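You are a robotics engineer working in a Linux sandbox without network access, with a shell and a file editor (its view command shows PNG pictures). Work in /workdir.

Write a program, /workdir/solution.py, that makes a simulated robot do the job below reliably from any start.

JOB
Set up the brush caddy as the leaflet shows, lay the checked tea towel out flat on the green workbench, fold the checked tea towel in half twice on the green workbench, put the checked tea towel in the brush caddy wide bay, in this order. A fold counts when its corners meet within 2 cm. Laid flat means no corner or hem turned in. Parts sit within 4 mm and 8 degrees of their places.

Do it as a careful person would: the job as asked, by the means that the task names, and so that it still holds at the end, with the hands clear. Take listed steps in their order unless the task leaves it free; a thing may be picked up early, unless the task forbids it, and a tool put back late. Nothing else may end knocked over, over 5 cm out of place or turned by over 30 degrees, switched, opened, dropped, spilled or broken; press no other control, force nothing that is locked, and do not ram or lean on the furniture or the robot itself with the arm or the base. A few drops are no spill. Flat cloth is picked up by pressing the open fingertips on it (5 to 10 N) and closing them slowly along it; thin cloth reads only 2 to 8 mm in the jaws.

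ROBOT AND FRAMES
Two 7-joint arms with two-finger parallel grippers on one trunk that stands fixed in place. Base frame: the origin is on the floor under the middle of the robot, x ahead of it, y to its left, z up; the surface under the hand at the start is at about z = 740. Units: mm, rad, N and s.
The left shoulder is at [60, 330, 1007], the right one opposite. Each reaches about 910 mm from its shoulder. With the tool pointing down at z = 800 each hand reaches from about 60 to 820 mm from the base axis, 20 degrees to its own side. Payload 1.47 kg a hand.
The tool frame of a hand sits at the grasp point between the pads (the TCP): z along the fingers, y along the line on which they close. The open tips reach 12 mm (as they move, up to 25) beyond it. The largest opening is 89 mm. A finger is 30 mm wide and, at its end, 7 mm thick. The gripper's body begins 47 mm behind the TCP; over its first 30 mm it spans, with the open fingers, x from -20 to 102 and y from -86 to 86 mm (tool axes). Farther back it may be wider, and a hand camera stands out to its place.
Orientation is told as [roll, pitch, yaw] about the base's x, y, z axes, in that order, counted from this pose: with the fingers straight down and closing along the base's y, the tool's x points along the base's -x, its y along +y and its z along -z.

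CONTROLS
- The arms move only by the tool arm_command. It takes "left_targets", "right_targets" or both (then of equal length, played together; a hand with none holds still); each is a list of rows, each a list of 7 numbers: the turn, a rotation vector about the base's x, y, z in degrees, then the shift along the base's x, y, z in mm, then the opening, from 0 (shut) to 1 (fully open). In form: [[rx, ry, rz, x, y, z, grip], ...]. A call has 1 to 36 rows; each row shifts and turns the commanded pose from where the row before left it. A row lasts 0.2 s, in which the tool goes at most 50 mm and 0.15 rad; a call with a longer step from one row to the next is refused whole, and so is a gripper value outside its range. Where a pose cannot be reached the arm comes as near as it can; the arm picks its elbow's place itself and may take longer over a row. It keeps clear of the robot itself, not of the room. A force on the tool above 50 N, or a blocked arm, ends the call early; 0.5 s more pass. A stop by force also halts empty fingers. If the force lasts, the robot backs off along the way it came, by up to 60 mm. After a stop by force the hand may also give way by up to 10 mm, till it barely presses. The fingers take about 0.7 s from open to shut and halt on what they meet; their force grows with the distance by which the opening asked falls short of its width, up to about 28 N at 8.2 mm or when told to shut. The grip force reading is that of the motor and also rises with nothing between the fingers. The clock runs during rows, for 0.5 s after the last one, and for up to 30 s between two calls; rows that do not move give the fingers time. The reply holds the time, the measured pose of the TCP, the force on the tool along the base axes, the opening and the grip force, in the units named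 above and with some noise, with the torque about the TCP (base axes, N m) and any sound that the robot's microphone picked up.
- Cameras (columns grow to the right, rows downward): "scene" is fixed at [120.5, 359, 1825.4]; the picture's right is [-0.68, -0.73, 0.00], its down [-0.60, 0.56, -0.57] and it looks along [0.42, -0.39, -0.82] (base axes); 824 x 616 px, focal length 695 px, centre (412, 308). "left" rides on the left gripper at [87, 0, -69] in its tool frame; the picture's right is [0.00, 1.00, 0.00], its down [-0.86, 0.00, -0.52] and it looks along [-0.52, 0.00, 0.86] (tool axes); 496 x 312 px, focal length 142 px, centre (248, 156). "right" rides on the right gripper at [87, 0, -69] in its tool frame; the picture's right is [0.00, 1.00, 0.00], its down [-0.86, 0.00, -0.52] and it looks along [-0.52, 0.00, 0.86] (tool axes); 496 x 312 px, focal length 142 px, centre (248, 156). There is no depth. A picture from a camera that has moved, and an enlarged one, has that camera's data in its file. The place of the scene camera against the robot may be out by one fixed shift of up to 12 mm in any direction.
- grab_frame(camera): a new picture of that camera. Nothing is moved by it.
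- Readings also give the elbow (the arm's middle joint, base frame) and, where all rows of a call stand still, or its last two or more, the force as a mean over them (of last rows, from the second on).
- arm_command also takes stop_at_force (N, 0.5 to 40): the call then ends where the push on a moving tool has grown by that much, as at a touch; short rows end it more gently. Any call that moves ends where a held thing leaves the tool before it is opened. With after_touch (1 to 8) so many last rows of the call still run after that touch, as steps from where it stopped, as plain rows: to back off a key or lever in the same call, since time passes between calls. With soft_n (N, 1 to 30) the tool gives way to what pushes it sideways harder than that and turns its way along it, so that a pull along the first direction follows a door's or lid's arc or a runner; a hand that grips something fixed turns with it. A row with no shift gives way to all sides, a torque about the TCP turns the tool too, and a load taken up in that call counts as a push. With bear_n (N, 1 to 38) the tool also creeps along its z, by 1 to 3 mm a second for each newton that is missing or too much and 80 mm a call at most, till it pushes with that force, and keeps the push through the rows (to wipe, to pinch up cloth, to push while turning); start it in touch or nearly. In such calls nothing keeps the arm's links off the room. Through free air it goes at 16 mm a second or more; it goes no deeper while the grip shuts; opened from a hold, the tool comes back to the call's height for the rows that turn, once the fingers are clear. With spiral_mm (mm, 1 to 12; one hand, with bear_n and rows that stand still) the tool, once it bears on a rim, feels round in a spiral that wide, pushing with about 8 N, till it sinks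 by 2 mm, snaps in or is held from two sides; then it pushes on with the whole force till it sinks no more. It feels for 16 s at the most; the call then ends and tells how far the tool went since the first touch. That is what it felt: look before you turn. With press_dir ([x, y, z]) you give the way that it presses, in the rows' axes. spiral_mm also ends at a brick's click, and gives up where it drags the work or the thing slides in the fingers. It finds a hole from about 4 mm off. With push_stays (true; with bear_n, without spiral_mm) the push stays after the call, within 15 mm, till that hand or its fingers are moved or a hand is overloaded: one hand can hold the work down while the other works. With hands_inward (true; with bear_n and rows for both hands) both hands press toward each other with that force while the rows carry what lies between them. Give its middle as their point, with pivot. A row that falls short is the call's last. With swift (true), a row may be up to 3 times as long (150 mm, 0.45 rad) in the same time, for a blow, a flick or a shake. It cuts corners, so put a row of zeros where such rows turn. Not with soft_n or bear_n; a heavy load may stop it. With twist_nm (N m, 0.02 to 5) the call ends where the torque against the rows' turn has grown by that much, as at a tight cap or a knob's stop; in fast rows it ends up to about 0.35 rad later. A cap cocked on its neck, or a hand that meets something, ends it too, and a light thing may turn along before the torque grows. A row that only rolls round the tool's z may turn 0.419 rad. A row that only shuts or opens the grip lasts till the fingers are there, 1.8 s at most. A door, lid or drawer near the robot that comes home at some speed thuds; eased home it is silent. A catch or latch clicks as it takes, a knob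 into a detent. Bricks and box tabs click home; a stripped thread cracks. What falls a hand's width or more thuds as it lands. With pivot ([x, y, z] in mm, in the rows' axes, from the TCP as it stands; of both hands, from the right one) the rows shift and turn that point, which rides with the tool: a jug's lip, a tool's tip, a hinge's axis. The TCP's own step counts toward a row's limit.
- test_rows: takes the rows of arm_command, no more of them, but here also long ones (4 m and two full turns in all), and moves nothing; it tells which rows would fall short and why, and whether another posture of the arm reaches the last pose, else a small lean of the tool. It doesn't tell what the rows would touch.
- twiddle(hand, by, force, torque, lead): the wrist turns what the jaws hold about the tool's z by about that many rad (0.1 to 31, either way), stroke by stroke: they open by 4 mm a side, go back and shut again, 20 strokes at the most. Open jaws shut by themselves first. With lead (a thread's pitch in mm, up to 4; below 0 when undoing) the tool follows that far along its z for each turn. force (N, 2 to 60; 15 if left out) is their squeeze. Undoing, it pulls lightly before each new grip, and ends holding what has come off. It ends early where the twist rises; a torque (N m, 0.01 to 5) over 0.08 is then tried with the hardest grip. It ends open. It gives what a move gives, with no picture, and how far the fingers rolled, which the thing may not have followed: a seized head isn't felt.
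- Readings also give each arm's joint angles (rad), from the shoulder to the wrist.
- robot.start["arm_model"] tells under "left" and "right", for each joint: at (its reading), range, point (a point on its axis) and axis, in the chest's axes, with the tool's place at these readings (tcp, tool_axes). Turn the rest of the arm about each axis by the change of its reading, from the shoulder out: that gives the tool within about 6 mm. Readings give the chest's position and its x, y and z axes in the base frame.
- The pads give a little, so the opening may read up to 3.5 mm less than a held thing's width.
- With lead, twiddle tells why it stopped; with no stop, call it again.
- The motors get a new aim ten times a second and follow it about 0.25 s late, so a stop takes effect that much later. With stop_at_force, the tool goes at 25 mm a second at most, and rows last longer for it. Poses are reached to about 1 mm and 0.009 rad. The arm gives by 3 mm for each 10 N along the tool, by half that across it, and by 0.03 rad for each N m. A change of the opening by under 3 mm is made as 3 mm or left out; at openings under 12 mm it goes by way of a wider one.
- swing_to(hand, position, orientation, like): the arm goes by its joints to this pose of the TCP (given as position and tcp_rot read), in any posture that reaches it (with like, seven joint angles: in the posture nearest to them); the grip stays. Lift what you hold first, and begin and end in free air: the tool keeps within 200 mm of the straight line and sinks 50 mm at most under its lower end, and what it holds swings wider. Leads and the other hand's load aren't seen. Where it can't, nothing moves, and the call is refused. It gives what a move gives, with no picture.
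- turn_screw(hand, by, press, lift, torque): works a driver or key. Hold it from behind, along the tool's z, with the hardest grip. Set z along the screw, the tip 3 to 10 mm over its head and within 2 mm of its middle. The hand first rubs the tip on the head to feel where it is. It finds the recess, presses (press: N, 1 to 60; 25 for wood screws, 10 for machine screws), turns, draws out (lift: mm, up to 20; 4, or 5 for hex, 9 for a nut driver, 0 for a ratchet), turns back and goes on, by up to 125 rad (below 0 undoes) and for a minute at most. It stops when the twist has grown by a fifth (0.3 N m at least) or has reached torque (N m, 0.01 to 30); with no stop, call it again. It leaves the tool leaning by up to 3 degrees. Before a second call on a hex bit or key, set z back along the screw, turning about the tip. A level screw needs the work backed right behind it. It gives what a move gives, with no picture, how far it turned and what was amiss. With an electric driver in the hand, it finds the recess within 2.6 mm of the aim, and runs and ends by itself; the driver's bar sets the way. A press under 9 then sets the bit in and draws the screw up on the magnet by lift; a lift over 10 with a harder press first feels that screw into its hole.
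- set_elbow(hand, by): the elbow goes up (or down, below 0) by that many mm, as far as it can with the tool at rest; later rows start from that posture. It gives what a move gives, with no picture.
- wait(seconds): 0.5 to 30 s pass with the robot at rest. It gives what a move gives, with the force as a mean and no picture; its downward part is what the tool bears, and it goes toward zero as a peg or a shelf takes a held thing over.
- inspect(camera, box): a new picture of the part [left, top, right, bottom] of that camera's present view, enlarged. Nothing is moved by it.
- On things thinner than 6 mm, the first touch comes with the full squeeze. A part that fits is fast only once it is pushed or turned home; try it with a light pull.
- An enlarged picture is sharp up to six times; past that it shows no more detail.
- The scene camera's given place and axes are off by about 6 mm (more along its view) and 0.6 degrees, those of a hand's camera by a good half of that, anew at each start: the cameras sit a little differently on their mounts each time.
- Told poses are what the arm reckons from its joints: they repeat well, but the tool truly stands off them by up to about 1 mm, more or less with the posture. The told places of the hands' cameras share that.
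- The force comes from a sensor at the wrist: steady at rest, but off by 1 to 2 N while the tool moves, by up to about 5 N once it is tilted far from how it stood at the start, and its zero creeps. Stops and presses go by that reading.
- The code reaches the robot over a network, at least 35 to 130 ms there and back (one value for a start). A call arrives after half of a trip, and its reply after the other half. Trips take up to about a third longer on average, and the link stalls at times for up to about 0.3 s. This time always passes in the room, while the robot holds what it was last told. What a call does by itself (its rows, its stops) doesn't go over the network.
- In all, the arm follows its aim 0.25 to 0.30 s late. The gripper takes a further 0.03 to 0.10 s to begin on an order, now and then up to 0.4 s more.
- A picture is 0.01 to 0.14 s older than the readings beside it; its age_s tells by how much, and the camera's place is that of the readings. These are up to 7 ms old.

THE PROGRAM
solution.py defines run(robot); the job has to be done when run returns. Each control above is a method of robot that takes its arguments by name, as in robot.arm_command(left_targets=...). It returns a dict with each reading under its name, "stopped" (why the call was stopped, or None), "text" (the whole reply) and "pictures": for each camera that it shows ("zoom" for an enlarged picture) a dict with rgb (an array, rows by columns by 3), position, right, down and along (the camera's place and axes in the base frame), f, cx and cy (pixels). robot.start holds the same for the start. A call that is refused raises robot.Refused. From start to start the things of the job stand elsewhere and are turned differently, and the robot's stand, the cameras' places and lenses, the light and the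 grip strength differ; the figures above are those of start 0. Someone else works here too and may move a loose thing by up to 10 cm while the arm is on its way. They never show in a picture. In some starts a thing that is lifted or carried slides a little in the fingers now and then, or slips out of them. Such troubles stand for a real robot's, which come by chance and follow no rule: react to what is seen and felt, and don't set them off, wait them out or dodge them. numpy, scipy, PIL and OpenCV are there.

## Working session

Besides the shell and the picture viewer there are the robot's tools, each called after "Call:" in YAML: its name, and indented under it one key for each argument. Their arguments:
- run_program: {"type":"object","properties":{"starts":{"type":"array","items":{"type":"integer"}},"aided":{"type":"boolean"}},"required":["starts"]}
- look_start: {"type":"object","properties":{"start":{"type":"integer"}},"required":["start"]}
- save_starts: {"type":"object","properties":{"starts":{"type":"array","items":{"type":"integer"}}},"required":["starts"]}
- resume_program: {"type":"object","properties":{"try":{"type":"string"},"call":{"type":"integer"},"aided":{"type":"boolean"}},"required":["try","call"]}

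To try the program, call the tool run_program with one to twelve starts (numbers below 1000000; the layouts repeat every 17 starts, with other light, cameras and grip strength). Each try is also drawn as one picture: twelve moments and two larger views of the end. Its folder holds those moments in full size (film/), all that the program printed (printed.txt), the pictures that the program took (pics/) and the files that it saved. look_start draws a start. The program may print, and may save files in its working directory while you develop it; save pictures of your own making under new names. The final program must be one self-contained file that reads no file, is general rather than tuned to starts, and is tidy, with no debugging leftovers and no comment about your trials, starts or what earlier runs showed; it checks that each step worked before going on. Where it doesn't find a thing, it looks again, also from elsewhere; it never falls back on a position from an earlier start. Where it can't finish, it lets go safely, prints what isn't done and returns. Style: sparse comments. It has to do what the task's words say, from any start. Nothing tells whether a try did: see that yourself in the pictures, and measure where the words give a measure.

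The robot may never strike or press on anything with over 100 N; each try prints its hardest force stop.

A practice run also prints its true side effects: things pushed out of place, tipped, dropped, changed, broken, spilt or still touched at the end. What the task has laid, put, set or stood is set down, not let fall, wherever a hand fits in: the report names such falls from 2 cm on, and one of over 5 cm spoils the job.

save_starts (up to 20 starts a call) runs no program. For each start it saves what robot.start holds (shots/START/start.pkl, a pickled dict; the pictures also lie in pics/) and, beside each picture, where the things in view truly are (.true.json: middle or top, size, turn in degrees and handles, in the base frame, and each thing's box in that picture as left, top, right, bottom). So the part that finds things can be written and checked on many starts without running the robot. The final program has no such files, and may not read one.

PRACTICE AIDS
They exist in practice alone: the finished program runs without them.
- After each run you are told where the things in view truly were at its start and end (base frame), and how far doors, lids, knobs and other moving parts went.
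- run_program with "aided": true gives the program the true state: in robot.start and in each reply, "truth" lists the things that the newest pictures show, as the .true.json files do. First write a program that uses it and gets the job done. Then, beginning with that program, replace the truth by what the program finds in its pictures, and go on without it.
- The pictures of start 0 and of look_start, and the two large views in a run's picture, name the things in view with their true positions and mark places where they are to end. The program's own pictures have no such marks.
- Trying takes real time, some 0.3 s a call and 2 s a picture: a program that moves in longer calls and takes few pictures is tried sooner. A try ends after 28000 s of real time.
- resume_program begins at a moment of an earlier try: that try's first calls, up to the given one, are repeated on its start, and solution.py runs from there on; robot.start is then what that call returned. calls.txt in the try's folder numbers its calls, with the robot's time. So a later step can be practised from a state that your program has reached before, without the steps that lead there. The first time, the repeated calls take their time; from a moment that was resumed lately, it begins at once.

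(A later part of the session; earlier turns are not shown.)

View /workdir/tmp/m.png

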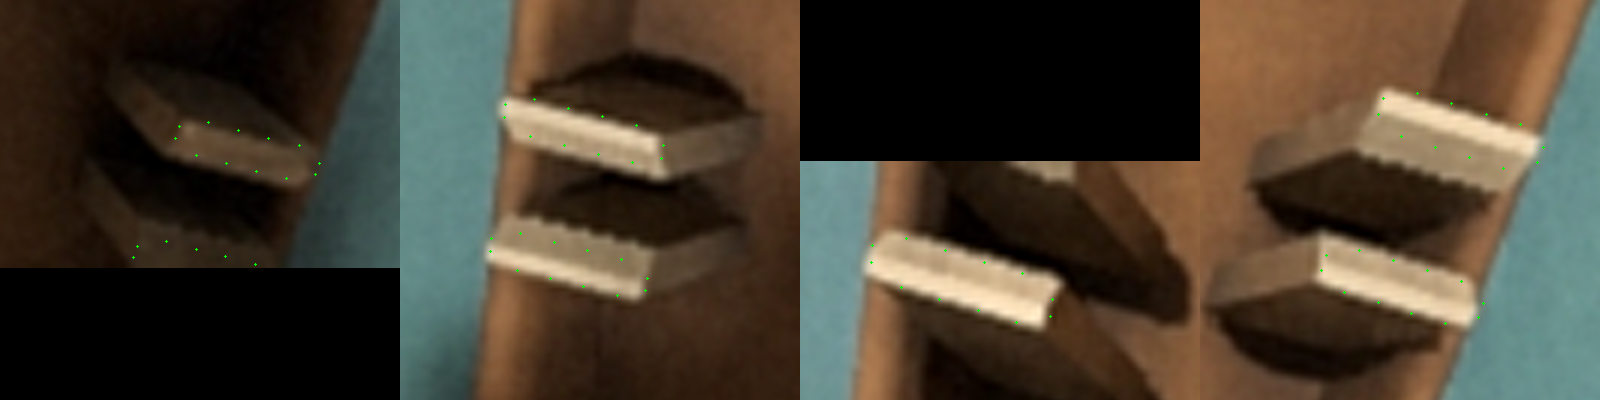

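```bash
cd /workdir && wc -l src/*.py && cat src/00_head.py src/01_dev.py src/05_view.py
```

```text
   73 src/00_head.py
   51 src/01_dev.py
  132 src/05_view.py
   62 src/10_kin.py
  231 src/20_motion.py
   92 src/30_seen.py
  298 src/35_things.py
   71 src/40_vantage.py
  110 src/45_scene.py
   90 src/50_grasp.py
  183 src/55_assembly.py
  122 src/60_towel_seen.py
  196 src/70_towel.py
 1711 total
"""Sets up the brush caddy, then spreads, folds and stows the tea towel. Units: mm, degrees, N."""
import copy

import cv2
import numpy as np
from scipy import ndimage
from scipy.optimize import least_squares
from scipy.spatial.transform import Rotation
from scipy.special import expit

UP = np.array([0.0, 0.0, 1.0])
TOOL_DOWN = np.diag([-1.0, 1.0, -1.0])
FULL_OPENING = 88.8
CAMERA = np.array([87.0, 0.0, -69.0])


class Failed(Exception):
    """A step that did not work."""


def norm(v):
    return float(np.linalg.norm(v))


def unit(v):
    v = np.asarray(v, float)
    return v / max(norm(v), 1e-9)


def at(xy, z):
    return np.array([xy[0], xy[1], z], float)


def heading(v):
    return float(np.degrees(np.arctan2(v[1], v[0])))


def direction(angle):
    return np.array([np.cos(np.radians(angle)), np.sin(np.radians(angle))])


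def perp(v):
    return np.array([-v[1], v[0]])


def wrap(angle, period=360.0):
    return (angle + period / 2) % period - period / 2


def turn(axis, angle):
    return cv2.Rodrigues(unit(axis) * np.radians(angle))[0]


def rotvec(R):
    return Rotation.from_matrix(R).as_rotvec()


def tool(yaw, pitch=0.0, roll=0.0):
    """Fingers down, the camera behind them as seen along yaw; pitch swings the tips forward, roll to the left."""
    return turn(UP, yaw) @ turn([0, 1, 0], -pitch) @ turn([1, 0, 0], roll) @ TOOL_DOWN


def split_pose(R):
    """An orientation as a lean of the fingers from the vertical (rotation vector) and a yaw."""
    axis = np.cross(-UP, R[:, 2])
    lean = unit(axis) * np.arctan2(norm(axis), -R[2, 2])
    return lean, heading(-(cv2.Rodrigues(-lean)[0] @ R)[:, 0])


def join_pose(lean, yaw):
    return cv2.Rodrigues(np.asarray(lean, float))[0] @ tool(yaw)


import time, pickle, json  # DEV
T0 = time.time()  # DEV
LOG = open("log.txt", "a")  # DEV
TRUTH = {}  # DEV
COUNT = [0]  # DEV
def log(*a):  # DEV
    print(*[np.round(x, 1).tolist() if isinstance(x, np.ndarray) else (round(float(x), 2) if isinstance(x, (float, np.floating)) else x) for x in a], file=LOG, flush=True)  # DEV
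def log_reply(r, rows, options):  # DEV
    extra = [l for l in r["text"].split("\n") if not l.startswith(("left_", "right_", "chest", "clock", "head")) and "joints allow" not in l]  # DEV
    for h in rows:  # DEV
        s = h.side  # DEV
        log("   .", r["clock"], "rt%d" % (time.time() - T0), s[0], len(rows[h]), r[s + "_position"], "y%.0f l%.0f j3 %.1f" % (split_pose(h.R)[1], np.degrees(norm(split_pose(h.R)[0])), h.q[2]), "F", r[s + "_wrist_force"], "g", r[s + "_opening"], r[s + "_grip_force"], options or "", " | ".join(extra)[:300])  # DEV
def note_truth(reply, data, camera, rig):  # DEV
    COUNT[0] += 1  # DEV
    if "truth" in reply:  # DEV
        TRUTH["all"] = reply["truth"]  # DEV
        for t in reply["truth"]: TRUTH[t["name"]] = t  # DEV
    with open("views.pkl", "ab") as f:  # DEV
        pickle.dump(dict(n=COUNT[0], camera=camera, data={k: v for k, v in data.items() if k != "rgb"}, truth=reply.get("truth"), clock=rig.reply["clock"], tag=TRUTH.get("tag"), mount=rig.hands[camera].lens.error.copy() if camera in rig.hands else None, state={k: v for k, v in rig.reply.items() if k.startswith(("left_", "right_"))}), f)  # DEV
def true_towel():  # DEV
    t = TRUTH.get("checked tea towel")  # DEV
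    if t is None: return None, 0  # DEV
    C = np.array(t["own_corners"])  # DEV
    log("TOWEL", C.astype(int).tolist(), t["lies_open"], t["top_z"], np.linalg.norm(C - np.roll(C, -1, 0), axis=1).round())  # DEV
    return C, t["lies_open"]  # DEV
def draw_cloth(cl, C=None, label="", marks=()):  # DEV
    im = np.uint8(cl.plan.rgb[..., ::-1]).copy(); px = lambda xy: tuple(int(round(a)) for a in (cl.plan.origin - xy[:2])[::-1])  # DEV
    if cl.found:  # DEV
        for p in cl.outline[::4]: cv2.circle(im, px(p), 0, (0, 0, 0), 1)  # DEV
        for c in cl.corners:  # DEV
            for h in c.hems: cv2.line(im, px(c.tip), px(c.tip + h * 28), (0, 255, 0) if c.score > -0.3 else (0, 128, 255), 1)  # DEV
            cv2.putText(im, "%.1f" % c.score, px(c.tip - c.inward * 22 + [-5, 15]), 0, 0.6, (0, 255, 255), 2)  # DEV
    if C is not None:  # DEV
        for k, c in enumerate(C): cv2.circle(im, px(c), 4, (0, 0, 255), 1); cv2.putText(im, str(k), px(c + [0, -5, 0]), 0, 0.6, (0, 0, 255), 2)  # DEV
    for m in marks: cv2.drawMarker(im, px(m), (255, 0, 255), 0, 14, 2)  # DEV
    cv2.putText(im, label, (5, im.shape[0] - 8), 0, 0.7, (0, 255, 255), 2)  # DEV
    return im  # DEV
SHOTS = [0]  # DEV
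def note_cloth(cl, label=""):  # DEV
    C, o = true_towel(); SHOTS[0] += 1  # DEV
    cv2.imwrite("top%02d.png" % SHOTS[0], draw_cloth(cl, C, "%s %.2f %s" % (TRUTH.get("label", ""), o, label + (" a%.2f" % (cl.area / 87500) if cl.found else ""))))  # DEV
def note_air(self):  # DEV
    self.rig.picture("right"); log("AIR", self.left.p, self.right.p, self.left.opening, self.right.opening); true_towel()  # DEV
def true_miss(thing):  # DEV
    same = [t for t in TRUTH.get("all") or [] if t["name"].replace(" stencil", "").replace("caddy handle", "handle") == thing.name]  # DEV
    c = thing.centre + (45 * UP if thing.name == "handle" else 0)  # DEV
    if not same: return "?"  # DEV
    t = min(same, key=lambda t: norm(c - t["centre"]))  # DEV
    return "miss %s tilt %s yaw %s" % (np.round(c - t["centre"], 1).tolist(), t.get("tilt"), t.get("yaw"))  # DEV
def note(**k):  # DEV
    with open("notes.pkl", "ab") as f: pickle.dump(dict(n=COUNT[0], **{a: (b.__dict__ if hasattr(b, "__dict__") else b) for a, b in k.items()}), f)  # DEV
# ---------------------------------------------------------------- pictures

class Lens:
    """What is learnt about a hand camera: how it truly sits (a turn and a shift in its own axes) and its colour cast."""

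    def __init__(self):
        self.error = np.zeros(6)
        self.cast = np.zeros(2)


def lookup(image, pixels):
    flat = np.float32(pixels).reshape(-1, 2)
    padded = np.vstack([flat, np.zeros((512 - len(flat) % 512, 2), np.float32)]).reshape(-1, 512, 2)
    values = cv2.remap(image, padded, None, cv2.INTER_LINEAR, borderMode=cv2.BORDER_REPLICATE)
    return values.reshape(-1, *image.shape[2:])[:len(flat)].reshape(pixels.shape[:-1] + image.shape[2:])


class View:
    """A picture with the geometry of its camera."""

    def __init__(self, data, lens=None):
        self.rgb = np.ascontiguousarray(data["rgb"])
        self.smooth = cv2.GaussianBlur(np.float32(self.rgb), (0, 0), 0.8)
        self.level = cv2.blur(self.smooth, (9, 9)) + 8
        self.height, self.width = self.rgb.shape[:2]
        self.f, self.centre = float(data["f"]), np.array([data["cx"], data["cy"]], float) - 0.5
        u, _, vt = np.linalg.svd(np.array([data["right"], data["down"], data["along"]], float).T)
        self.told = np.array(data["position"], float), u @ vt
        self.lens = lens or Lens()
        self.maps = {}

    @property
    def eye(self):
        return self.told[0] + self.told[1] @ self.lens.error[3:]

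    @property
    def axes(self):
        return self.told[1] @ cv2.Rodrigues(self.lens.error[:3])[0]

    def project(self, points):
        local = (np.asarray(points, float) - self.eye) @ self.axes
        return self.centre + self.f * local[..., :2] / np.maximum(local[..., 2:], 1.0)

    def inside(self, pixels, margin=0.0):
        u, v = pixels[..., 0], pixels[..., 1]
        return (u >= margin) & (v >= margin) & (u <= self.width - 1 - margin) & (v <= self.height - 1 - margin)

    def across(self, points, tangents):
        """Where contour points appear, and a step of one millimetre across the contour, to its left."""
        pixels = self.project(points)
        along = self.project(points + tangents) - pixels
        scale = self.f / np.maximum((points - self.eye) @ self.axes[:, 2], 1.0)
        return pixels, along[:, ::-1] * [1, -1] * (scale / (np.linalg.norm(along, axis=1) + 1e-9))[:, None]

    def contrast(self, pixels, steps, signs, level):
        """The step in colour over each point; with a sign, only a step to brighter or darker on the left counts."""
        steps = steps * (np.maximum(0.5 * np.linalg.norm(steps, axis=-1), 1.3) / np.linalg.norm(steps, axis=-1))[..., None]
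        change = (lookup(self.smooth, pixels + steps) - lookup(self.smooth, pixels - steps)) / level
        grey = change.mean(-1)
        plain = np.sqrt(grey ** 2 + 4 * ((change - grey[..., None]) ** 2).mean(-1))
        return np.where(signs == 0, plain, signs * grey) * self.inside(pixels, 3)

    def edges(self, points, tangents, signs, reach):
        """The strongest edge within reach of each contour point: its pixel, the step across it and a weight."""
        pixels, steps = self.across(points, tangents)
        offsets = np.linspace(-reach, reach, 25)
        strength = self.contrast(pixels[:, None] + offsets[:, None] * steps[:, None], steps[:, None], signs[:, None],
                                 lookup(self.level, pixels)[:, None])
        inner = strength[:, 1:-1]
        peaks = np.where((inner >= strength[:, :-2]) & (inner >= strength[:, 2:]), np.maximum(inner, 0), 0)
        k = 1 + np.argmax(np.sqrt(peaks) * (1 - 0.5 * (offsets[1:-1] / reach) ** 2), axis=1)
        a, b, c = (strength[np.arange(len(k)), k + i] for i in (-1, 0, 1))
        shift = offsets[k] + np.clip((a - c) / np.minimum(a - 2 * b + c, -1e-6) / 2, -0.5, 0.5) * reach / 12
        weights = np.clip((peaks[np.arange(len(k)), k - 1] - 0.05) / 0.12, 0, 1)
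        return pixels + shift[:, None] * steps, steps / (steps ** 2).sum(1, keepdims=True), weights


def arc(centre, u, v, radius, start, end, n, sign=0):
    """A contour round centre from u toward v, as points, tangents and the sign of its contrast."""
    angles = np.radians(start + (end - start) * (np.arange(n) + 0.5) / n)[:, None]
    return (centre + radius * (np.cos(angles) * u + np.sin(angles) * v),
            np.cos(angles) * v - np.sin(angles) * u, np.full(n, sign))


def ring(centre, radius, n=24, sign=0):
    return arc(centre, *np.eye(3)[:2], radius, 0, 360, n, sign)


def line(a, b, n, sign=0):
    return a + np.outer((np.arange(n) + 0.5) / n, b - a), np.tile(unit(b - a), (n, 1)), np.full(n, sign)


def joined(*contours):
    return tuple(np.concatenate(parts) for parts in zip(*contours))


def slide(views, contours, guess, reach):
    """The guess shifted in its first two values to where its contours meet the most edge."""
    shifts = np.stack(np.meshgrid(*[np.arange(-reach, reach + 0.1, 1.0)] * 2), -1).reshape(-1, 2)
    score = np.zeros(len(shifts))
    for view in views:
        points, tangents, signs = contours(guess, view)
        pixels = view.project(points + np.c_[shifts, np.zeros(len(shifts))][:, None])
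        strength = view.contrast(pixels, view.across(points, tangents)[1], signs, lookup(view.level, pixels))
        score += np.clip(strength, -0.2, 0.35).sum(1)
    return np.r_[guess[:2] + shifts[score.argmax()], guess[2:]]


def refine(views, contours, guess, spread, reaches=(3.0, 1.8, 1.2)):
    """Fits the values behind contours(values, view) to the edges; returns them and the share of points that agree."""
    values = guess = np.array(guess, float)
    spread = np.array(spread, float)

    def misses(x):
        shapes = [contours(x, view)[0] for view in views]
        return np.concatenate([((view.project(points) - pixels) * steps).sum(1)
                               for view, points, (pixels, steps, _) in zip(views, shapes, found)])

    for reach in reaches:
        found = [view.edges(*contours(values, view), reach) for view in views]
        weights = np.concatenate([w for *_, w in found])
        for _ in range(4):
            miss = misses(values)
            J = np.stack([(misses(values + step) - miss) / 0.01 for step in np.diag(spread) * 0.01], 1)
            w = weights / (1 + (miss / (reach / 3)) ** 2) / 0.5
            values = values - spread * np.linalg.solve(J.T @ (J * w[:, None]) + np.eye(len(values)),
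                                                       J.T @ (w * miss) + (values - guess) / spread)
    agree = (weights * (np.abs(misses(values)) < 0.7)).sum()
    seen = sum(view.inside(view.project(contours(values, view)[0]), 3).sum() for view in views)
    return values, agree / max(seen, len(weights) / 3)
```

```bash
cd /workdir && cat src/10_kin.py src/20_motion.py src/30_seen.py
```

```text
# ---------------------------------------------------------------- kinematics

JOINT_ROOM = np.array([0.2, 0.2, 0.2, 0.62, 0.3, 0.2, 0.2])


class Chain:
    """Forward and inverse kinematics of one arm, in the base frame."""

    def __init__(self, start, side):
        model = start["arm_model"][side]
        axes, origin = np.array(start["chest axes"]).T, np.array(start["chest position"])
        self.zero = np.array(model["at"])
        self.low, self.high = np.array(model["range"]).T
        self.points = np.array(model["point"]) @ axes.T + origin
        self.axes = np.array([unit(a) for a in model["axis"]]) @ axes.T
        self.tcp = axes @ np.array(model["tcp"]) + origin
        self.frame = axes @ np.array(model["tool_axes"]).T
        self.shoulder = self.points[0]
        self.sign = np.sign(self.axes[0][2])

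    def forward(self, q):
        R, t = np.eye(3), np.zeros(3)
        points, axes = np.zeros((7, 3)), np.zeros((7, 3))
        for i in range(7):
            points[i], axes[i] = R @ self.points[i] + t, R @ self.axes[i]
            step = cv2.Rodrigues(axes[i] * (q[i] - self.zero[i]))[0]
            R, t = step @ R, step @ (t - points[i]) + points[i]
        return R @ self.tcp + t, R @ self.frame, points, axes

    def track(self, q, p, R, rounds=40, swivel=0.0):
        """Joint angles near q for a pose, with the elbow kept up; None if it is out of reach."""
        q = np.array(q, float)
        for n in range(rounds):
            now, frame, points, axes = self.forward(q)
            error = np.r_[(p - now) / 300, cv2.Rodrigues(R @ frame.T)[0].ravel()]
            if n > 2 and norm(error) < 0.003:
                return q
            J = np.vstack([np.cross(axes, now - points).T / 300, axes.T])
            inverse = J.T @ np.linalg.inv(J @ J.T + 1e-3 * np.eye(6))
            step = inverse @ error
            if n < 6:
                step -= (np.eye(7) - inverse @ J)[:, 2] * 0.4 * (q[2] - swivel)
            q += step * min(1.0, 0.4 / max(np.abs(step).max(), 1e-9))
        return None

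    def posture(self, p, R, swivel=0.0):
        """The elbow-up posture for a pose, whatever the joint limits; None if it is out of reach."""
        q = np.array([self.sign * np.radians(heading(p - self.shoulder)), 0.0, 0, 1.7, 0, 1.2, 0])
        q[6] -= self.sign * np.radians(wrap(split_pose(R)[1] - split_pose(self.forward(q)[1])[1]))
        q = self.track(q, p, R, 60, swivel)
        if q is not None:
            q[[4, 6]] = wrap(q[[4, 6]], 2 * np.pi)
        return q

    def solve(self, p, R, swivel=0.0):
        """The same, but only if it leaves every joint some room."""
        q = self.posture(np.asarray(p, float), R, swivel)
        if q is None or np.any(q < self.low + JOINT_ROOM) or np.any(q > self.high - np.minimum(JOINT_ROOM, 0.3)):
            return None
        return q


# ---------------------------------------------------------------- motion

class Hand:
    """One arm with its gripper and camera."""

    def __init__(self, rig, side):
        self.rig, self.side = rig, side
        self.chain = Chain(rig.reply, side)
        self.grip = FULL_OPENING if self.opening > 85 else self.opening
        self.grip = 0.0 if self.read("grip_force") > 15 else self.grip  # DEV
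        self.lens = Lens()

    def read(self, name):
        return self.rig.reply[f"{self.side}_{name}"]

    @property
    def p(self):
        return np.array(self.read("position"), float)

    @property
    def R(self):
        return Rotation.from_euler("xyz", self.read("tcp_rot")).as_matrix() @ TOOL_DOWN

    @property
    def yaw(self):
        return split_pose(self.R)[1]

    @property
    def q(self):
        return np.array(self.read("joint angles"), float)

    @property
    def opening(self):
        return float(self.read("opening"))

    @property
    def force(self):
        return np.array(self.rig.reply.get(f"{self.side}_mean force", self.read("wrist_force")), float)

    def bearing(self, p):
        return heading(np.asarray(p)[:2] - self.chain.shoulder[:2])

    def reaches(self, p, R):
        return self.chain.solve(np.asarray(p, float), R) is not None

    def leaning(self, p, R, pivot, rise=0.0):
        """The pose leant about a pivot just enough to reach it, and that much higher."""
        axis = at(-perp(direction(self.bearing(pivot))), 0)
        far = norm(pivot[:2] - self.chain.shoulder[:2]) > 450
        for angle in range(0, 67, 3) if far else range(0, -31, -3):
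            lean = turn(axis, angle)
            pose = pivot + lean @ (p - pivot), lean @ R
            if self.reaches(*pose) and (not rise or self.reaches(pose[0] + rise * UP, pose[1])):
                break
        return pose

    def pose(self, p, yaw, rise=0.0):
        """A pose at p with the fingers as nearly down as the arm's reach allows."""
        p = np.asarray(p, float)
        return self.leaning(p, tool(yaw), p, rise)

    def farthest(self, y, z, yaw):
        """The largest x that the hand reaches at y and z."""
        x = 760.0
        while x > 300 and not self.reaches(*self.pose([x, y, z], yaw)):
            x -= 20
        return x

    def allows(self, p, yaw):
        """The yaw nearest to the one given that the wrist can take at p."""
        off = wrap(yaw - self.bearing(p))
        return yaw - off + np.copysign(max(abs(off), 24), off)

    def leg(self, start, end, q, speed, spin):
        """Poses along a straight line, turning the way round that the wrist allows."""
        (p0, R0), (p1, R1) = start, end
        (lean0, yaw0), (lean1, yaw1) = split_pose(R0), split_pose(R1)
        short = wrap(yaw1 - yaw0)
        best = None
        for swing in (short, short - np.copysign(360, short)):
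            angle = abs(swing) + np.degrees(norm(lean1 - lean0))
            n = max(1, int(np.ceil(max(norm(p1 - p0) / speed, angle / spin) - 1e-6)))
            poses = [(p0 + (p1 - p0) * s, join_pose(lean0 + (lean1 - lean0) * s, yaw0 + swing * s))
                     for s in np.arange(1, n + 1) / n]
            now, slack = q, 1.0
            for pose in poses:
                after = self.chain.track(now, *pose)
                now = now if after is None else after
                slack = min(slack, np.pi - 0.09 - np.abs(now[[4, 6]]).max())
            if best is None or slack > max(best[0] + 0.05, -0.02):
                best = slack, poses, now
            if slack > -0.02:
                break
        return best[1], best[2]

    def path(self, *stops, speed=45.0, spin=8.0):
        """The poses, row by row, through the stops: points, or (point, orientation) pairs."""
        poses, q = [(self.p, self.R)], self.chain.posture(self.p, self.R)
        if q is None:
            q = self.q
        q[6] = self.q[6] + wrap(q[6] - self.q[6], 2 * np.pi)
        for stop in stops:
            p, R = stop if isinstance(stop, tuple) else (stop, poses[-1][1])
            more, q = self.leg(poses[-1], (np.asarray(p, float), R), q, speed, spin)
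            poses += more
        return poses

    def rows(self, *stops, speed=45.0, spin=8.0, grip=None):
        if grip is not None:
            self.grip = grip
        poses = self.path(*stops, speed=speed, spin=spin)
        return [self.row(b[0] - a[0], np.degrees(rotvec(b[1] @ a[1].T))) for a, b in zip(poses, poses[1:])]

    def row(self, shift=(0, 0, 0), spin=(0, 0, 0)):
        return [*map(float, spin), *map(float, shift), float(np.clip(self.grip / FULL_OPENING, 0, 1))]

    def play(self, rows, **options):
        return self.rig.play({self: rows}, **options)

    def move(self, *stops, speed=45.0, spin=8.0, grip=None, **options):
        return self.play(self.rows(*stops, speed=speed, spin=spin, grip=grip), **options)

    def travel(self, p, R):
        """Goes to a pose in free air, by a swing of the whole arm where straight rows will not do."""
        self.move((p, R))
        if abs(self.q[2]) > 0.6:
            self.raise_elbow()
        if not self.is_at(p, R):
            self.move((p, R))
        if not self.is_at(p, R):
            self.move(self.leaning(at(self.p, max(self.p[2], BENCH + 280)), self.R, self.p))
            self.swing(*self.leaning(at(p, max(p[2], BENCH + 280)), R, p))
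            self.move((p, R))
        if not self.is_at(p, R):
            raise Failed(f"the {self.side} hand did not get to its place")

    def raise_elbow(self):
        try:
            self.rig.reply = self.rig.robot.set_elbow(hand=self.side, by=200)
        except self.rig.robot.Refused as e:
            log("elbow refused", e)  # DEV
            return
        log_reply(self.rig.reply, {self: []}, {"elbow": self.q.tolist()})  # DEV

    def is_at(self, p, R):
        return norm(self.p - p) < 5 and norm(rotvec(R @ self.R.T)) < 0.06

    def swing(self, p, R, swivel=0.0):
        """Goes through free air into the elbow-up posture for a pose."""
        like = self.chain.solve(p, R, swivel)
        like = self.chain.solve(p, R) if like is None else like
        if like is None:
            return False
        try:
            self.rig.reply = self.rig.robot.swing_to(
                hand=self.side, position=[float(x) for x in p], like=[float(x) for x in like],
                orientation=[float(x) for x in Rotation.from_matrix(R @ TOOL_DOWN).as_euler("xyz")])
        except self.rig.robot.Refused as e:
            log("swing refused", e)  # DEV
            return False
        log_reply(self.rig.reply, {self: []}, {"swing": self.q.tolist()})  # DEV
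        return True

    def shift(self, by, speed=45.0, **options):
        n = max(1, int(np.ceil(norm(by) / speed)))
        return self.play([self.row(np.asarray(by, float) / n)] * n, **options)

    def grip_rows(self, opening, steps=1):
        rows = []
        for self.grip in np.linspace(min(self.grip, self.opening) if opening < self.grip else self.opening,
                                     opening, steps + 1)[1:]:
            rows.append(self.row())
        return rows

    def set_grip(self, opening, steps=1):
        return self.play(self.grip_rows(opening, steps) + [self.row()])

    def picture(self, box=None):
        return self.rig.picture(self.side, box)


class Rig:
    """The robot with its latest readings."""

    def __init__(self, robot):
        self.robot, self.reply = robot, robot.start
        self.left, self.right = Hand(self, "left"), Hand(self, "right")
        self.hands = {"left": self.left, "right": self.right}

    def play(self, rows, **options):
        """Plays the rows of one or both hands; returns why they were cut short, if they were."""
        n = max(len(r) for r in rows.values())
        rows = {hand: r + [hand.row()] * (n - len(r)) for hand, r in rows.items()}
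        for i in range(0, n, 36):
            self.reply = self.robot.arm_command(**{f"{h.side}_targets": r[i:i + 36] for h, r in rows.items()}, **options)
            log_reply(self.reply, rows, options)  # DEV
            if self.reply["stopped"]:
                return self.reply["stopped"]
        return None

    def together(self, *stops, speed=40.0, **options):
        """Takes both hands through stops, each a pair (left, right) of (point, yaw); they lean as their reach needs."""
        hands = self.left, self.right
        rows, poses = {h: [] for h in hands}, [(h.p, h.R) for h in hands]
        now = [(p, split_pose(R)[1]) for p, R in poses]
        for stop in stops:
            pieces = int(np.ceil(max(norm(b[0] - a[0]) for a, b in zip(now, stop)) / (3 * speed) + 1e-6))
            for s in np.arange(1, pieces + 1) / pieces:
                goals = [h.pose(a[0] + s * (b[0] - a[0]), a[1] + s * wrap(b[1] - a[1])) for h, a, b in zip(hands, now, stop)]
                steps = [(b[0] - a[0], np.degrees(rotvec(b[1] @ a[1].T))) for a, b in zip(poses, goals)]
                n = int(np.ceil(max(max(norm(shift) / speed, norm(spin) / 8, 0.5) for shift, spin in steps)))
                for hand, (shift, spin) in zip(hands, steps):
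                    rows[hand] += [hand.row(shift / n, spin / n)] * n
                poses = goals
            now = stop
        stopped = self.play(rows, **options)
        return not stopped and all(norm(h.p - pose[0]) < 15 for h, pose in zip(hands, poses))

    def wait(self, seconds=0.5):
        self.reply = self.robot.wait(seconds=seconds)

    def picture(self, camera, box=None):
        if box is None:
            reply = self.robot.grab_frame(camera=camera)
        else:
            reply = self.robot.inspect(camera=camera, box=[int(b) for b in box])
        data = reply["pictures"][camera if box is None else "zoom"]
        note_truth(reply, data, camera, self)  # DEV
        return View(data, self.hands[camera].lens if camera in self.hands else None)


# ---------------------------------------------------------------- colours and searching

COLOURS = ("blue", "yellow", "red", "green", "pale", "brown", "bench", "wood", "busy")


def chroma(rgb):
    """Greenness and blueness, which hardly change with the light."""
    r, g, b = np.moveaxis(np.log(rgb + 6), -1, 0)
    return g - (r + b) / 2, b - r


def bench_cast(views):
    green, blue = chroma(np.concatenate([view.smooth[::4, ::4] for view in views]))
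    bench = (green > 0.6 * np.percentile(green, 75)) & (blue > -0.5)
    return np.array([np.median(green[bench]), np.median(blue[bench])])


def colours(view):
    """How much each pixel looks like each of COLOURS; they are judged against the colour of the bench."""
    if "colours" not in view.maps:
        g, b = (channel - cast for channel, cast in zip(chroma(view.smooth), view.lens.cast))
        warm = expit((-g - 0.08) / 0.02) * expit((g + 0.3) / 0.03)
        lush = expit((g - 0.12 * b - 0.085) / 0.02)
        grey = view.smooth.mean(-1)
        busy = cv2.blur(np.abs(grey - cv2.blur(grey, (5, 5))), (5, 5)) / view.level.mean(-1)
        view.maps["colours"] = np.float32(np.dstack([
            expit((b - 2 * g - 0.45) / 0.08),
            expit((g + 0.02) / 0.04) * expit((-b - 1.05) / 0.1),
            expit((-g - 0.33) / 0.035) * expit((-b - 0.9) / 0.1),
            lush * expit((b + 0.85) / 0.08),
            warm * expit((b + 0.88) / 0.05) * expit(-b / 0.08),
            warm * expit((-b - 0.82) / 0.05),
            (1 - lush) * expit((g + 0.085) / 0.015) * expit((0.6 - np.abs(b)) / 0.08),
            warm * expit((-b - 0.1) / 0.08),
            np.minimum(busy / 0.12, 1)]))
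    return view.maps["colours"]


class Space:
    """Level sections through the room: the colours that several pictures agree on at each point."""
    STEP = 3.0

    def __init__(self, views, low, high):
        self.views, self.low, self.levels = views, np.array(low, float), {}
        self.xy = np.stack(np.meshgrid(*(np.arange(a, b, self.STEP) for a, b in zip(low, high)), indexing="ij"), -1)

    def level(self, z):
        z = round(z / 4) * 4
        if z not in self.levels:
            points = np.dstack([self.xy, np.full(self.xy.shape[:2], z)])
            total, count = np.zeros(points.shape[:2] + (len(COLOURS),), np.float32), np.zeros(points.shape[:2])
            for view in self.views:
                pixels = view.project(points)
                seen = view.inside(pixels)
                total[seen] += lookup(colours(view), pixels[seen])
                count += seen
            self.levels[z] = np.moveaxis(total / np.float32(np.maximum(count, 1.2))[..., None], -1, 0).copy()
        return self.levels[z]

    def match(self, groups, yaws, count=1, apart=20.0):
        """The best places (score, x, y, yaw) for groups of samples (colour, points); "not " turns a colour round."""
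        shape = np.array(self.xy.shape[:2])
        best, best_yaw = np.zeros(shape, np.float32), np.zeros(shape)
        for yaw in yaws:
            score = np.ones(shape, np.float32)
            for colour, points in groups:
                total = np.zeros(shape, np.float32)
                for point in np.asarray(points, float) @ turn(UP, yaw).T:
                    shift = np.round(point[:2] / self.STEP).astype(int)
                    a, b = np.maximum(shift, 0), np.maximum(np.minimum(shape + shift, shape), np.maximum(shift, 0))
                    c, d = a - shift, b - shift
                    section = self.level(point[2])[COLOURS.index(colour.split()[-1])]
                    total[c[0]:d[0], c[1]:d[1]] += section[a[0]:b[0], a[1]:b[1]]
                score *= 1 - total / len(points) if colour.startswith("not ") else total / len(points)
            best_yaw[score > best] = yaw
            best = np.maximum(best, score)
        found = []
        for _ in range(count):
            k = np.unravel_index(best.argmax(), best.shape)
            found.append((float(best[k]), *self.xy[k], best_yaw[k]))
            best[np.linalg.norm(self.xy - self.xy[k], axis=-1) < apart] = 0
        return found


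def grid(us, vs, zs):
    return np.stack(np.meshgrid(us, vs, zs), -1).reshape(-1, 3).astype(float)


def circle(radius, z, n=8):
    return ring(z * UP, radius, n)[0]
```

```bash
cd /workdir && cat src/35_things.py
```

```text
# ---------------------------------------------------------------- the things

BENCH = 740.0
TIP = 23.5


def block(centre, half, top, yaw=0.0, radius=0.0, slope=0.0):
    """An obstacle that rises from the bench: a rounded rectangle and its top, which may slope along it."""
    return np.array([centre[0], centre[1], half[0], half[1], *direction(yaw), radius, top, slope])


class Rod:
    """A round part. Its bands are (from, to, colour) along the axis, from the foot."""

    def __init__(self, name, radius, bands, bore=0.0):
        self.name, self.radius, self.bands, self.bore = name, radius, bands, bore
        self.length, self.width = bands[-1][1], 2 * radius
        self.colour = bands[0][2]
        self.centre, self.axis = None, UP

    def placed(self, centre, axis=UP):
        rod = copy.copy(self)
        rod.centre, rod.axis = np.array(centre, float), unit(axis)
        return rod

    def standing(self, on, foot):
        return self.placed(on.point(foot) + self.length / 2 * UP)

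    def moved(self, p, R):
        return self.placed(p + R @ self.centre, R @ self.axis)

    def end(self, sign):
        return self.centre + sign * self.axis * self.length / 2

    @property
    def foot(self):
        return self.end(-1)

    @property
    def head(self):
        return self.end(1)

    @property
    def upright(self):
        return self.axis[2] > 0.9

    def blocks(self):
        half = norm((self.head - self.centre)[:2])
        top = self.centre[2] + abs(self.axis[2]) * self.length / 2 + self.radius * norm(self.axis[:2])
        return [block(self.centre, (half, 0), top, heading(self.axis), self.radius + 1)]

    @property
    def floor(self):
        return self.centre[2] - (self.length / 2 if self.upright else self.radius)

    def frames(self):
        """All the orientations in which it looks the same; their z is its axis."""
        y = np.array([0.0, 1, 0]) if self.upright else unit(np.cross(UP, self.axis))
        x = unit(np.cross(y, self.axis))
        frame = np.array([x, np.cross(self.axis, x), self.axis]).T
        if self.upright:
            return [frame @ turn(UP, spin) for spin in range(0, 360, 15)]
        frames = [frame, frame @ turn(UP, 180)]
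        return frames + [f @ turn([0, 1, 0], 180) for f in frames if self.bore]

    def holds(self):
        """Ways to grip it: a cost and the tool's pose in its frame."""
        ways = []
        if self.upright:
            for pitch in (0, 10, -10, 20, -20, 32, -32, 44):
                for cost, depth in ((0, 16), (1, 10), (4, 4)):
                    ways.append((cost + (pitch / 12) ** 2, pitch, depth + 8 * (self.length > 100), 13))
        else:
            for pitch in (35, 45, 60, 74, 82, 90, 105, 120, -60, -74, -82, -90, -105, -120):
                sin, cos = np.abs(direction(pitch))[::-1]
                ahead = TIP - (self.radius - 2.5 - 15 * cos) / sin
                for depth in np.arange(10, 43 if self.bore else 66, 9):
                    ways.append((abs(depth - 22) / 15 + (abs(pitch) - 35) / 10, pitch, depth + 13 * direction(pitch)[0], ahead))
        return [(cost, (self.length / 2 - depth) * UP - ahead * tool(0, pitch)[:, 2], tool(0, pitch))
                for cost, pitch, depth, ahead in ways]

    def hull(self):
        rings = np.vstack([circle(self.radius, z) for z in np.linspace(-0.5, 0.5, 7) * self.length])
        return self.centre + rings @ self.frames()[0].T

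    def facing(self, view):
        """Directions across the axis, toward the camera and sideways, and the half angle of the side in view."""
        offset = view.eye - self.centre
        offset = offset - self.axis * (offset @ self.axis)
        toward = unit(offset + 1e-3 * view.axes[:, 0])
        return toward, np.cross(self.axis, toward), np.degrees(np.arccos(self.radius / max(norm(offset), self.radius + 0.1)))

    def contours(self, view, hidden, like):
        """What shows of its outline, bands and ends, but for the lengths hidden at its foot and head."""
        toward, side, half = self.facing(view)
        low, high = hidden[0], self.length - hidden[1]
        parts = []
        for sign in (-1, 1):
            edge = self.foot + self.radius * (turn(self.axis, sign * half) @ toward)
            parts.append(line(edge + (low + 2) * self.axis, edge + (high - 2) * self.axis, 12))
        for height in [band[0] for band in self.bands] + [self.length]:
            if low <= height <= high:
                parts.append(arc(self.foot + height * self.axis, toward, side, self.radius, -65, 65, 10))
        for sign, covered in ((1, hidden[1]), (-1, hidden[0])):
            if not covered and sign * unit(view.eye - like.end(sign)) @ like.axis > 0.35:
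                end = self.end(sign)
                parts.append(arc(end, toward, side, self.radius, 80, 280, 16))
                if self.bore:
                    parts.append(arc(end, toward, sign * side, self.bore, 0, 360, 24, -1))
        return joined(*parts)

    def likeness(self, views, hidden=(0, 0)):
        """How well the colours on it agree with the pictures, from 0 to 1."""
        sums = {}
        for view in views:
            toward, side, half = self.facing(view)
            for low, high, colour in self.bands:
                low, high = max(low, hidden[0]) + 3, min(high, self.length - hidden[1]) - 3
                if colour is None or high <= low:
                    continue
                normals = np.array([turn(self.axis, angle) @ toward for angle in (-35, 0, 35)]).repeat(6, 0)
                points = self.foot + np.tile(np.linspace(low, high, 6), 3)[:, None] * self.axis + self.radius * normals
                if high > self.length - 4:
                    rim = arc(self.head, toward, side, (self.radius + self.bore) / 2, 0, 360, 8)[0]
                    points, normals = np.vstack([points, rim]), np.vstack([normals, np.tile(self.axis, (8, 1))])
                rays, pixels = view.eye - points, view.project(points)
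                weights = np.maximum((rays * normals).sum(1) / np.linalg.norm(rays, axis=1) - 0.1, 0) * view.inside(pixels)
                values = lookup(colours(view), pixels)[:, COLOURS.index(colour)]
                sums[colour] = sums.get(colour, 0) + np.array([values @ weights, weights.sum()])
        shares = [total / weight for total, weight in sums.values() if weight > 0.5]
        return float(min(shares, default=0))

    def fitted(self, views, reach=5.0, tilt=3.0, sink=4.0, hidden=(0, 0)):
        """The rod moved to where the pictures show it, and how sure that is."""
        u = unit(np.cross(UP, self.axis)) if not self.upright else np.array([1.0, 0, 0])
        v = np.cross(self.axis, u)

        def rod(x):
            return self.placed(x[:3], self.axis + np.radians(x[3]) * u + np.radians(x[4]) * v)

        def contours(x, view):
            return rod(x).contours(view, hidden, self)

        views = [view for view in views if view.inside(view.project(np.array([self.foot, self.centre, self.head]))).any()]
        if not views:
            return self, 0.0
        guess = slide(views, contours, np.r_[self.centre, 0, 0], reach)
        x, share = refine(views, contours, guess, [4, 4, sink, tilt if self.upright else 8, tilt])
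        return rod(x), share * rod(x).likeness(views, hidden)

    def candidates(self, space, count):
        """Where it may stand or lie."""
        floor, r, half = BENCH + 5, self.radius, self.length / 2
        shown = [band for band in self.bands if band[2] == self.colour][-1]
        groups = [(self.colour, grid(0, 0, floor + np.linspace(max(shown[0], 0.4 * shown[1]), shown[1] - 12, 4))),
                  ("not " + self.colour, circle(r + 9, floor + shown[1]))]
        if self.bands[-1][2] == self.colour:
            groups.append((self.colour, circle((r + self.bore) / 2, floor + self.length)))
        else:
            groups.append((self.bands[-1][2], circle(r / 2, floor + self.length)))
        rods = [self.placed([x, y, floor + half]) for score, x, y, _ in space.match(groups, [0], count + 2) if score > 0.08]
        z = BENCH + r + 3
        groups = [(colour, grid(np.linspace(low + 4, high - 4, 4) - half, [-r / 2, r / 2], z))
                  for low, high, colour in self.bands if colour]
        groups.append(("not " + self.colour, np.vstack([grid(np.linspace(-half, half, 4), [-r - 7, r + 7], z),
                                                        grid([-half - 9, half + 9], [-r / 2, r / 2], z)])))
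        for score, x, y, yaw in space.match(groups, range(0, 180 if self.bore else 360, 10), count + 1):
            if score > 0.15:
                rods.append(self.placed([x, y, z - 1], at(direction(yaw), 0)))
        return rods


TUBES = [Rod(f"{colour} tube", 15, ((0, 75, colour),), bore=12) for colour in ("blue", "yellow", "red")]
BRUSHES = [Rod(f"{colour} brush", 8.3, ((0, 90, colour), (90, 114, None), (114, 130, "pale")))
           for colour in ("blue", "yellow", "red")]
STICK = Rod("paste stick", 12.5, ((0, 12, "green"), (12, 58, "pale"), (58, 82, "green")))


class Flat:
    """A thing that stands level, given by a point, a yaw and a rise above its usual height."""
    SLOPE = 0.0

    def __init__(self, x, y, yaw, rise=0.0):
        self.xy, self.yaw, self.rise = np.array([x, y], float), float(yaw), float(rise)

    def point(self, local):
        return np.asarray(local, float) @ turn(UP, self.yaw).T + at(self.xy, BENCH + self.rise)

    def covers(self, points, margin=0.0):
        u, v, du, dv, _ = self.SOLID[0]
        return np.all(np.abs((points[..., :2] - self.xy) @ turn(UP, self.yaw)[:2, :2] - (u, v)) < (du + margin, dv + margin), -1)

    def carry(self, contours):
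        points, tangents, signs = contours
        return self.point(points), tangents @ turn(UP, self.yaw).T, signs

    def blocks(self):
        return [block(self.point([u, v, 0]), (du, dv), BENCH + self.rise + top, self.yaw, slope=self.SLOPE)
                for u, v, du, dv, top in self.SOLID]

    def fitted(self, views, reach=5.0, swing=3.0, sink=1.0):
        def contours(x, view):
            return type(self)(*x).carry(self.EDGES)

        x = slide(views, contours, np.r_[self.xy, self.yaw, self.rise], reach)
        x, share = refine(views, contours, x, [4, 4, swing, sink], (reach + 1, 3.0, 1.8, 1.2))
        return type(self)(*x), share

    @classmethod
    def candidates(cls, space, count=1):
        groups = [(colour, points + BENCH * UP) for colour, points in cls.SAMPLES]
        return [(score, cls(x, y, yaw)) for score, x, y, yaw in space.match(groups, cls.YAWS, count)]


def outline(corners, spacing, sign=0):
    corners = np.array(corners, float)
    return joined(*[line(a, b, int(norm(b - a) / spacing) + 1, sign) for a, b in zip(corners, corners[1:])])


class Caddy(Flat):
    """Its x runs from the wide bay to the row of holes; ROW goes from the blue tube to the red one."""
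    ROW = (-60, 0, 60)
    BAY, SLOT, PEGS, HOLES = -55.0, 45.3, 76.0, 125.0
    FLOOR, PEG_TOP, STRIP_TOP, RIM = 8.0, 22.0, 28.0, 40.0
    HOLE_RIMS = joined(*[ring(np.array([125.0, v, 28.0]), 13.9, 24, -1) for v in ROW])
    PEG_RIMS = joined(*[ring(np.array([76.0, v, 22.0]), 9.5, 16, 1) for v in ROW])
    EDGES = joined(HOLE_RIMS, PEG_RIMS, outline([(100, 94, 28), (100, -94, 28)], 6),
                   outline([(155, -100, 38.5), (155, 100, 38.5), (-155, 100, 38.5), (-155, -100, 38.5), (155, -100, 38.5)], 10))
    SOLID = ((0, 0, 155, 100, 8), (0, 98, 155, 2, 40), (0, -98, 155, 2, 40), (153, 0, 2, 100, 40), (-153, 0, 2, 100, 40),
             (125, 0, 26, 96, 28), (76, 0, 11, 72, 22), (45, 89, 8, 7, 42), (45, -89, 8, 7, 42))
    SAMPLES = (("brown", grid([-135, -80, -25, 30], [-80, 0, 80], 8)),
               ("wood", grid([-148, -50, 50, 148], [-93, 93], 36)),
               ("pale", grid([107, 143], [-85, -30, 30, 85], 28)),
               ("not wood", np.vstack([grid([-140, -50, 50, 140], [-110, 110], 36), grid([-165, 165], [-80, 0, 80], 36)])))
    YAWS = range(0, 360, 4)


class Board(Flat):
    EDGES = outline([(150, -62.5, 6), (150, 62.5, 6), (-150, 62.5, 6), (-150, -62.5, 6), (150, -62.5, 6)], 8)
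    SOLID = ((0, 0, 150, 63, 6), (-75, 14, 74, 17, 36), (-75, -40, 60, 10, 16), (52, 48, 97, 10, 16))
    SAMPLES = (("wood", grid(np.linspace(-143, 143, 9), -56, 6)), ("wood", grid([-143, 143], [-40, -20], 6)),
               ("brown", grid([-140, -100, -50, -10], 14, 36)), ("bench", grid(np.linspace(-140, 140, 9), -69, 6)),
               ("bench", grid([-157, 157], [-55, -35, -15], 6)))
    YAWS = range(-130, -49, 2)


class Leaflet(Flat):
    """Given by the middle of its lower edge; it leans back along its x."""
    EDGES = outline([(135, 210, 265), (0, 210, 1), (0, -210, 1), (135, -210, 265)], 10)
    SOLID = ((97, 0, 98, 211, 194),)
    SLOPE = 265 / 135
    SAMPLES = (("pale", np.vstack([grid(6, np.linspace(-200, 200, 9), 12), grid(35, [-200, 200], 68)])),
               ("bench", grid(-9, np.linspace(-200, 200, 9), 0)),
               ("not pale", np.vstack([grid(6, [-220, 220], 12), grid(20, [-220, 220], 40)])))
    YAWS = range(-40, 41, 2)


class Handle(Flat):
    """Given by the middle of its lower edge, which runs along its x."""
    name, width, upright, axis = "handle", 6.0, True, UP
    EDGES = joined(*[outline([(-95, v, 20), (-95, v, 50), (-50, v, 90), (50, v, 90), (95, v, 50), (95, v, 20)], 6) for v in (-3, 3)],
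                   line(np.array([-50.0, -3, 90]), np.array([-50.0, 3, 90]), 3),
                   line(np.array([50.0, -3, 90]), np.array([50.0, 3, 90]), 3))
    SOLID = ((0, 0, 95, 4, 55), (0, 0, 88, 4, 72), (0, 0, 70, 4, 90))
    SAMPLES = (("busy", grid(np.linspace(-47, 47, 9), 0, 95)), ("busy", grid(np.linspace(-30, 30, 5), 0, 57)),
               ("wood", grid([-85, -60, 60, 85], 0, [25, 50])), ("wood", grid(np.linspace(-45, 45, 5), 0, 90)),
               ("not busy", grid([-70, -60, 60, 70], 0, 95)))
    YAWS = range(0, 180, 3)

    @property
    def centre(self):
        return self.point([0, 0, 0])

    @property
    def floor(self):
        return self.centre[2]

    def frames(self):
        return [turn(UP, self.yaw + spin) for spin in (0, 180)]

    def holds(self):
        return [(abs(u) / 30 + (pitch / 12) ** 2, np.array([u, 0, 90 - 6.0]) - (TIP - 6) * tool(0, pitch)[:, 2], tool(0, pitch))
                for pitch in (0, 10, -10, 20, -20) for u in (0, 30, -30)]

    def hull(self):
        return self.point(grid(np.linspace(-95, 95, 17), 0, [0, 50]))

    def standing(self, on, foot):
        return Handle(*on.point(foot)[:2], on.yaw + 90, foot[2])

    def moved(self, p, R):
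        x, y, z = p + R @ self.centre
        return Handle(x, y, heading(R @ at(direction(self.yaw), 0)), z - BENCH)


HANDLE = Handle(0, 0, 0)
```

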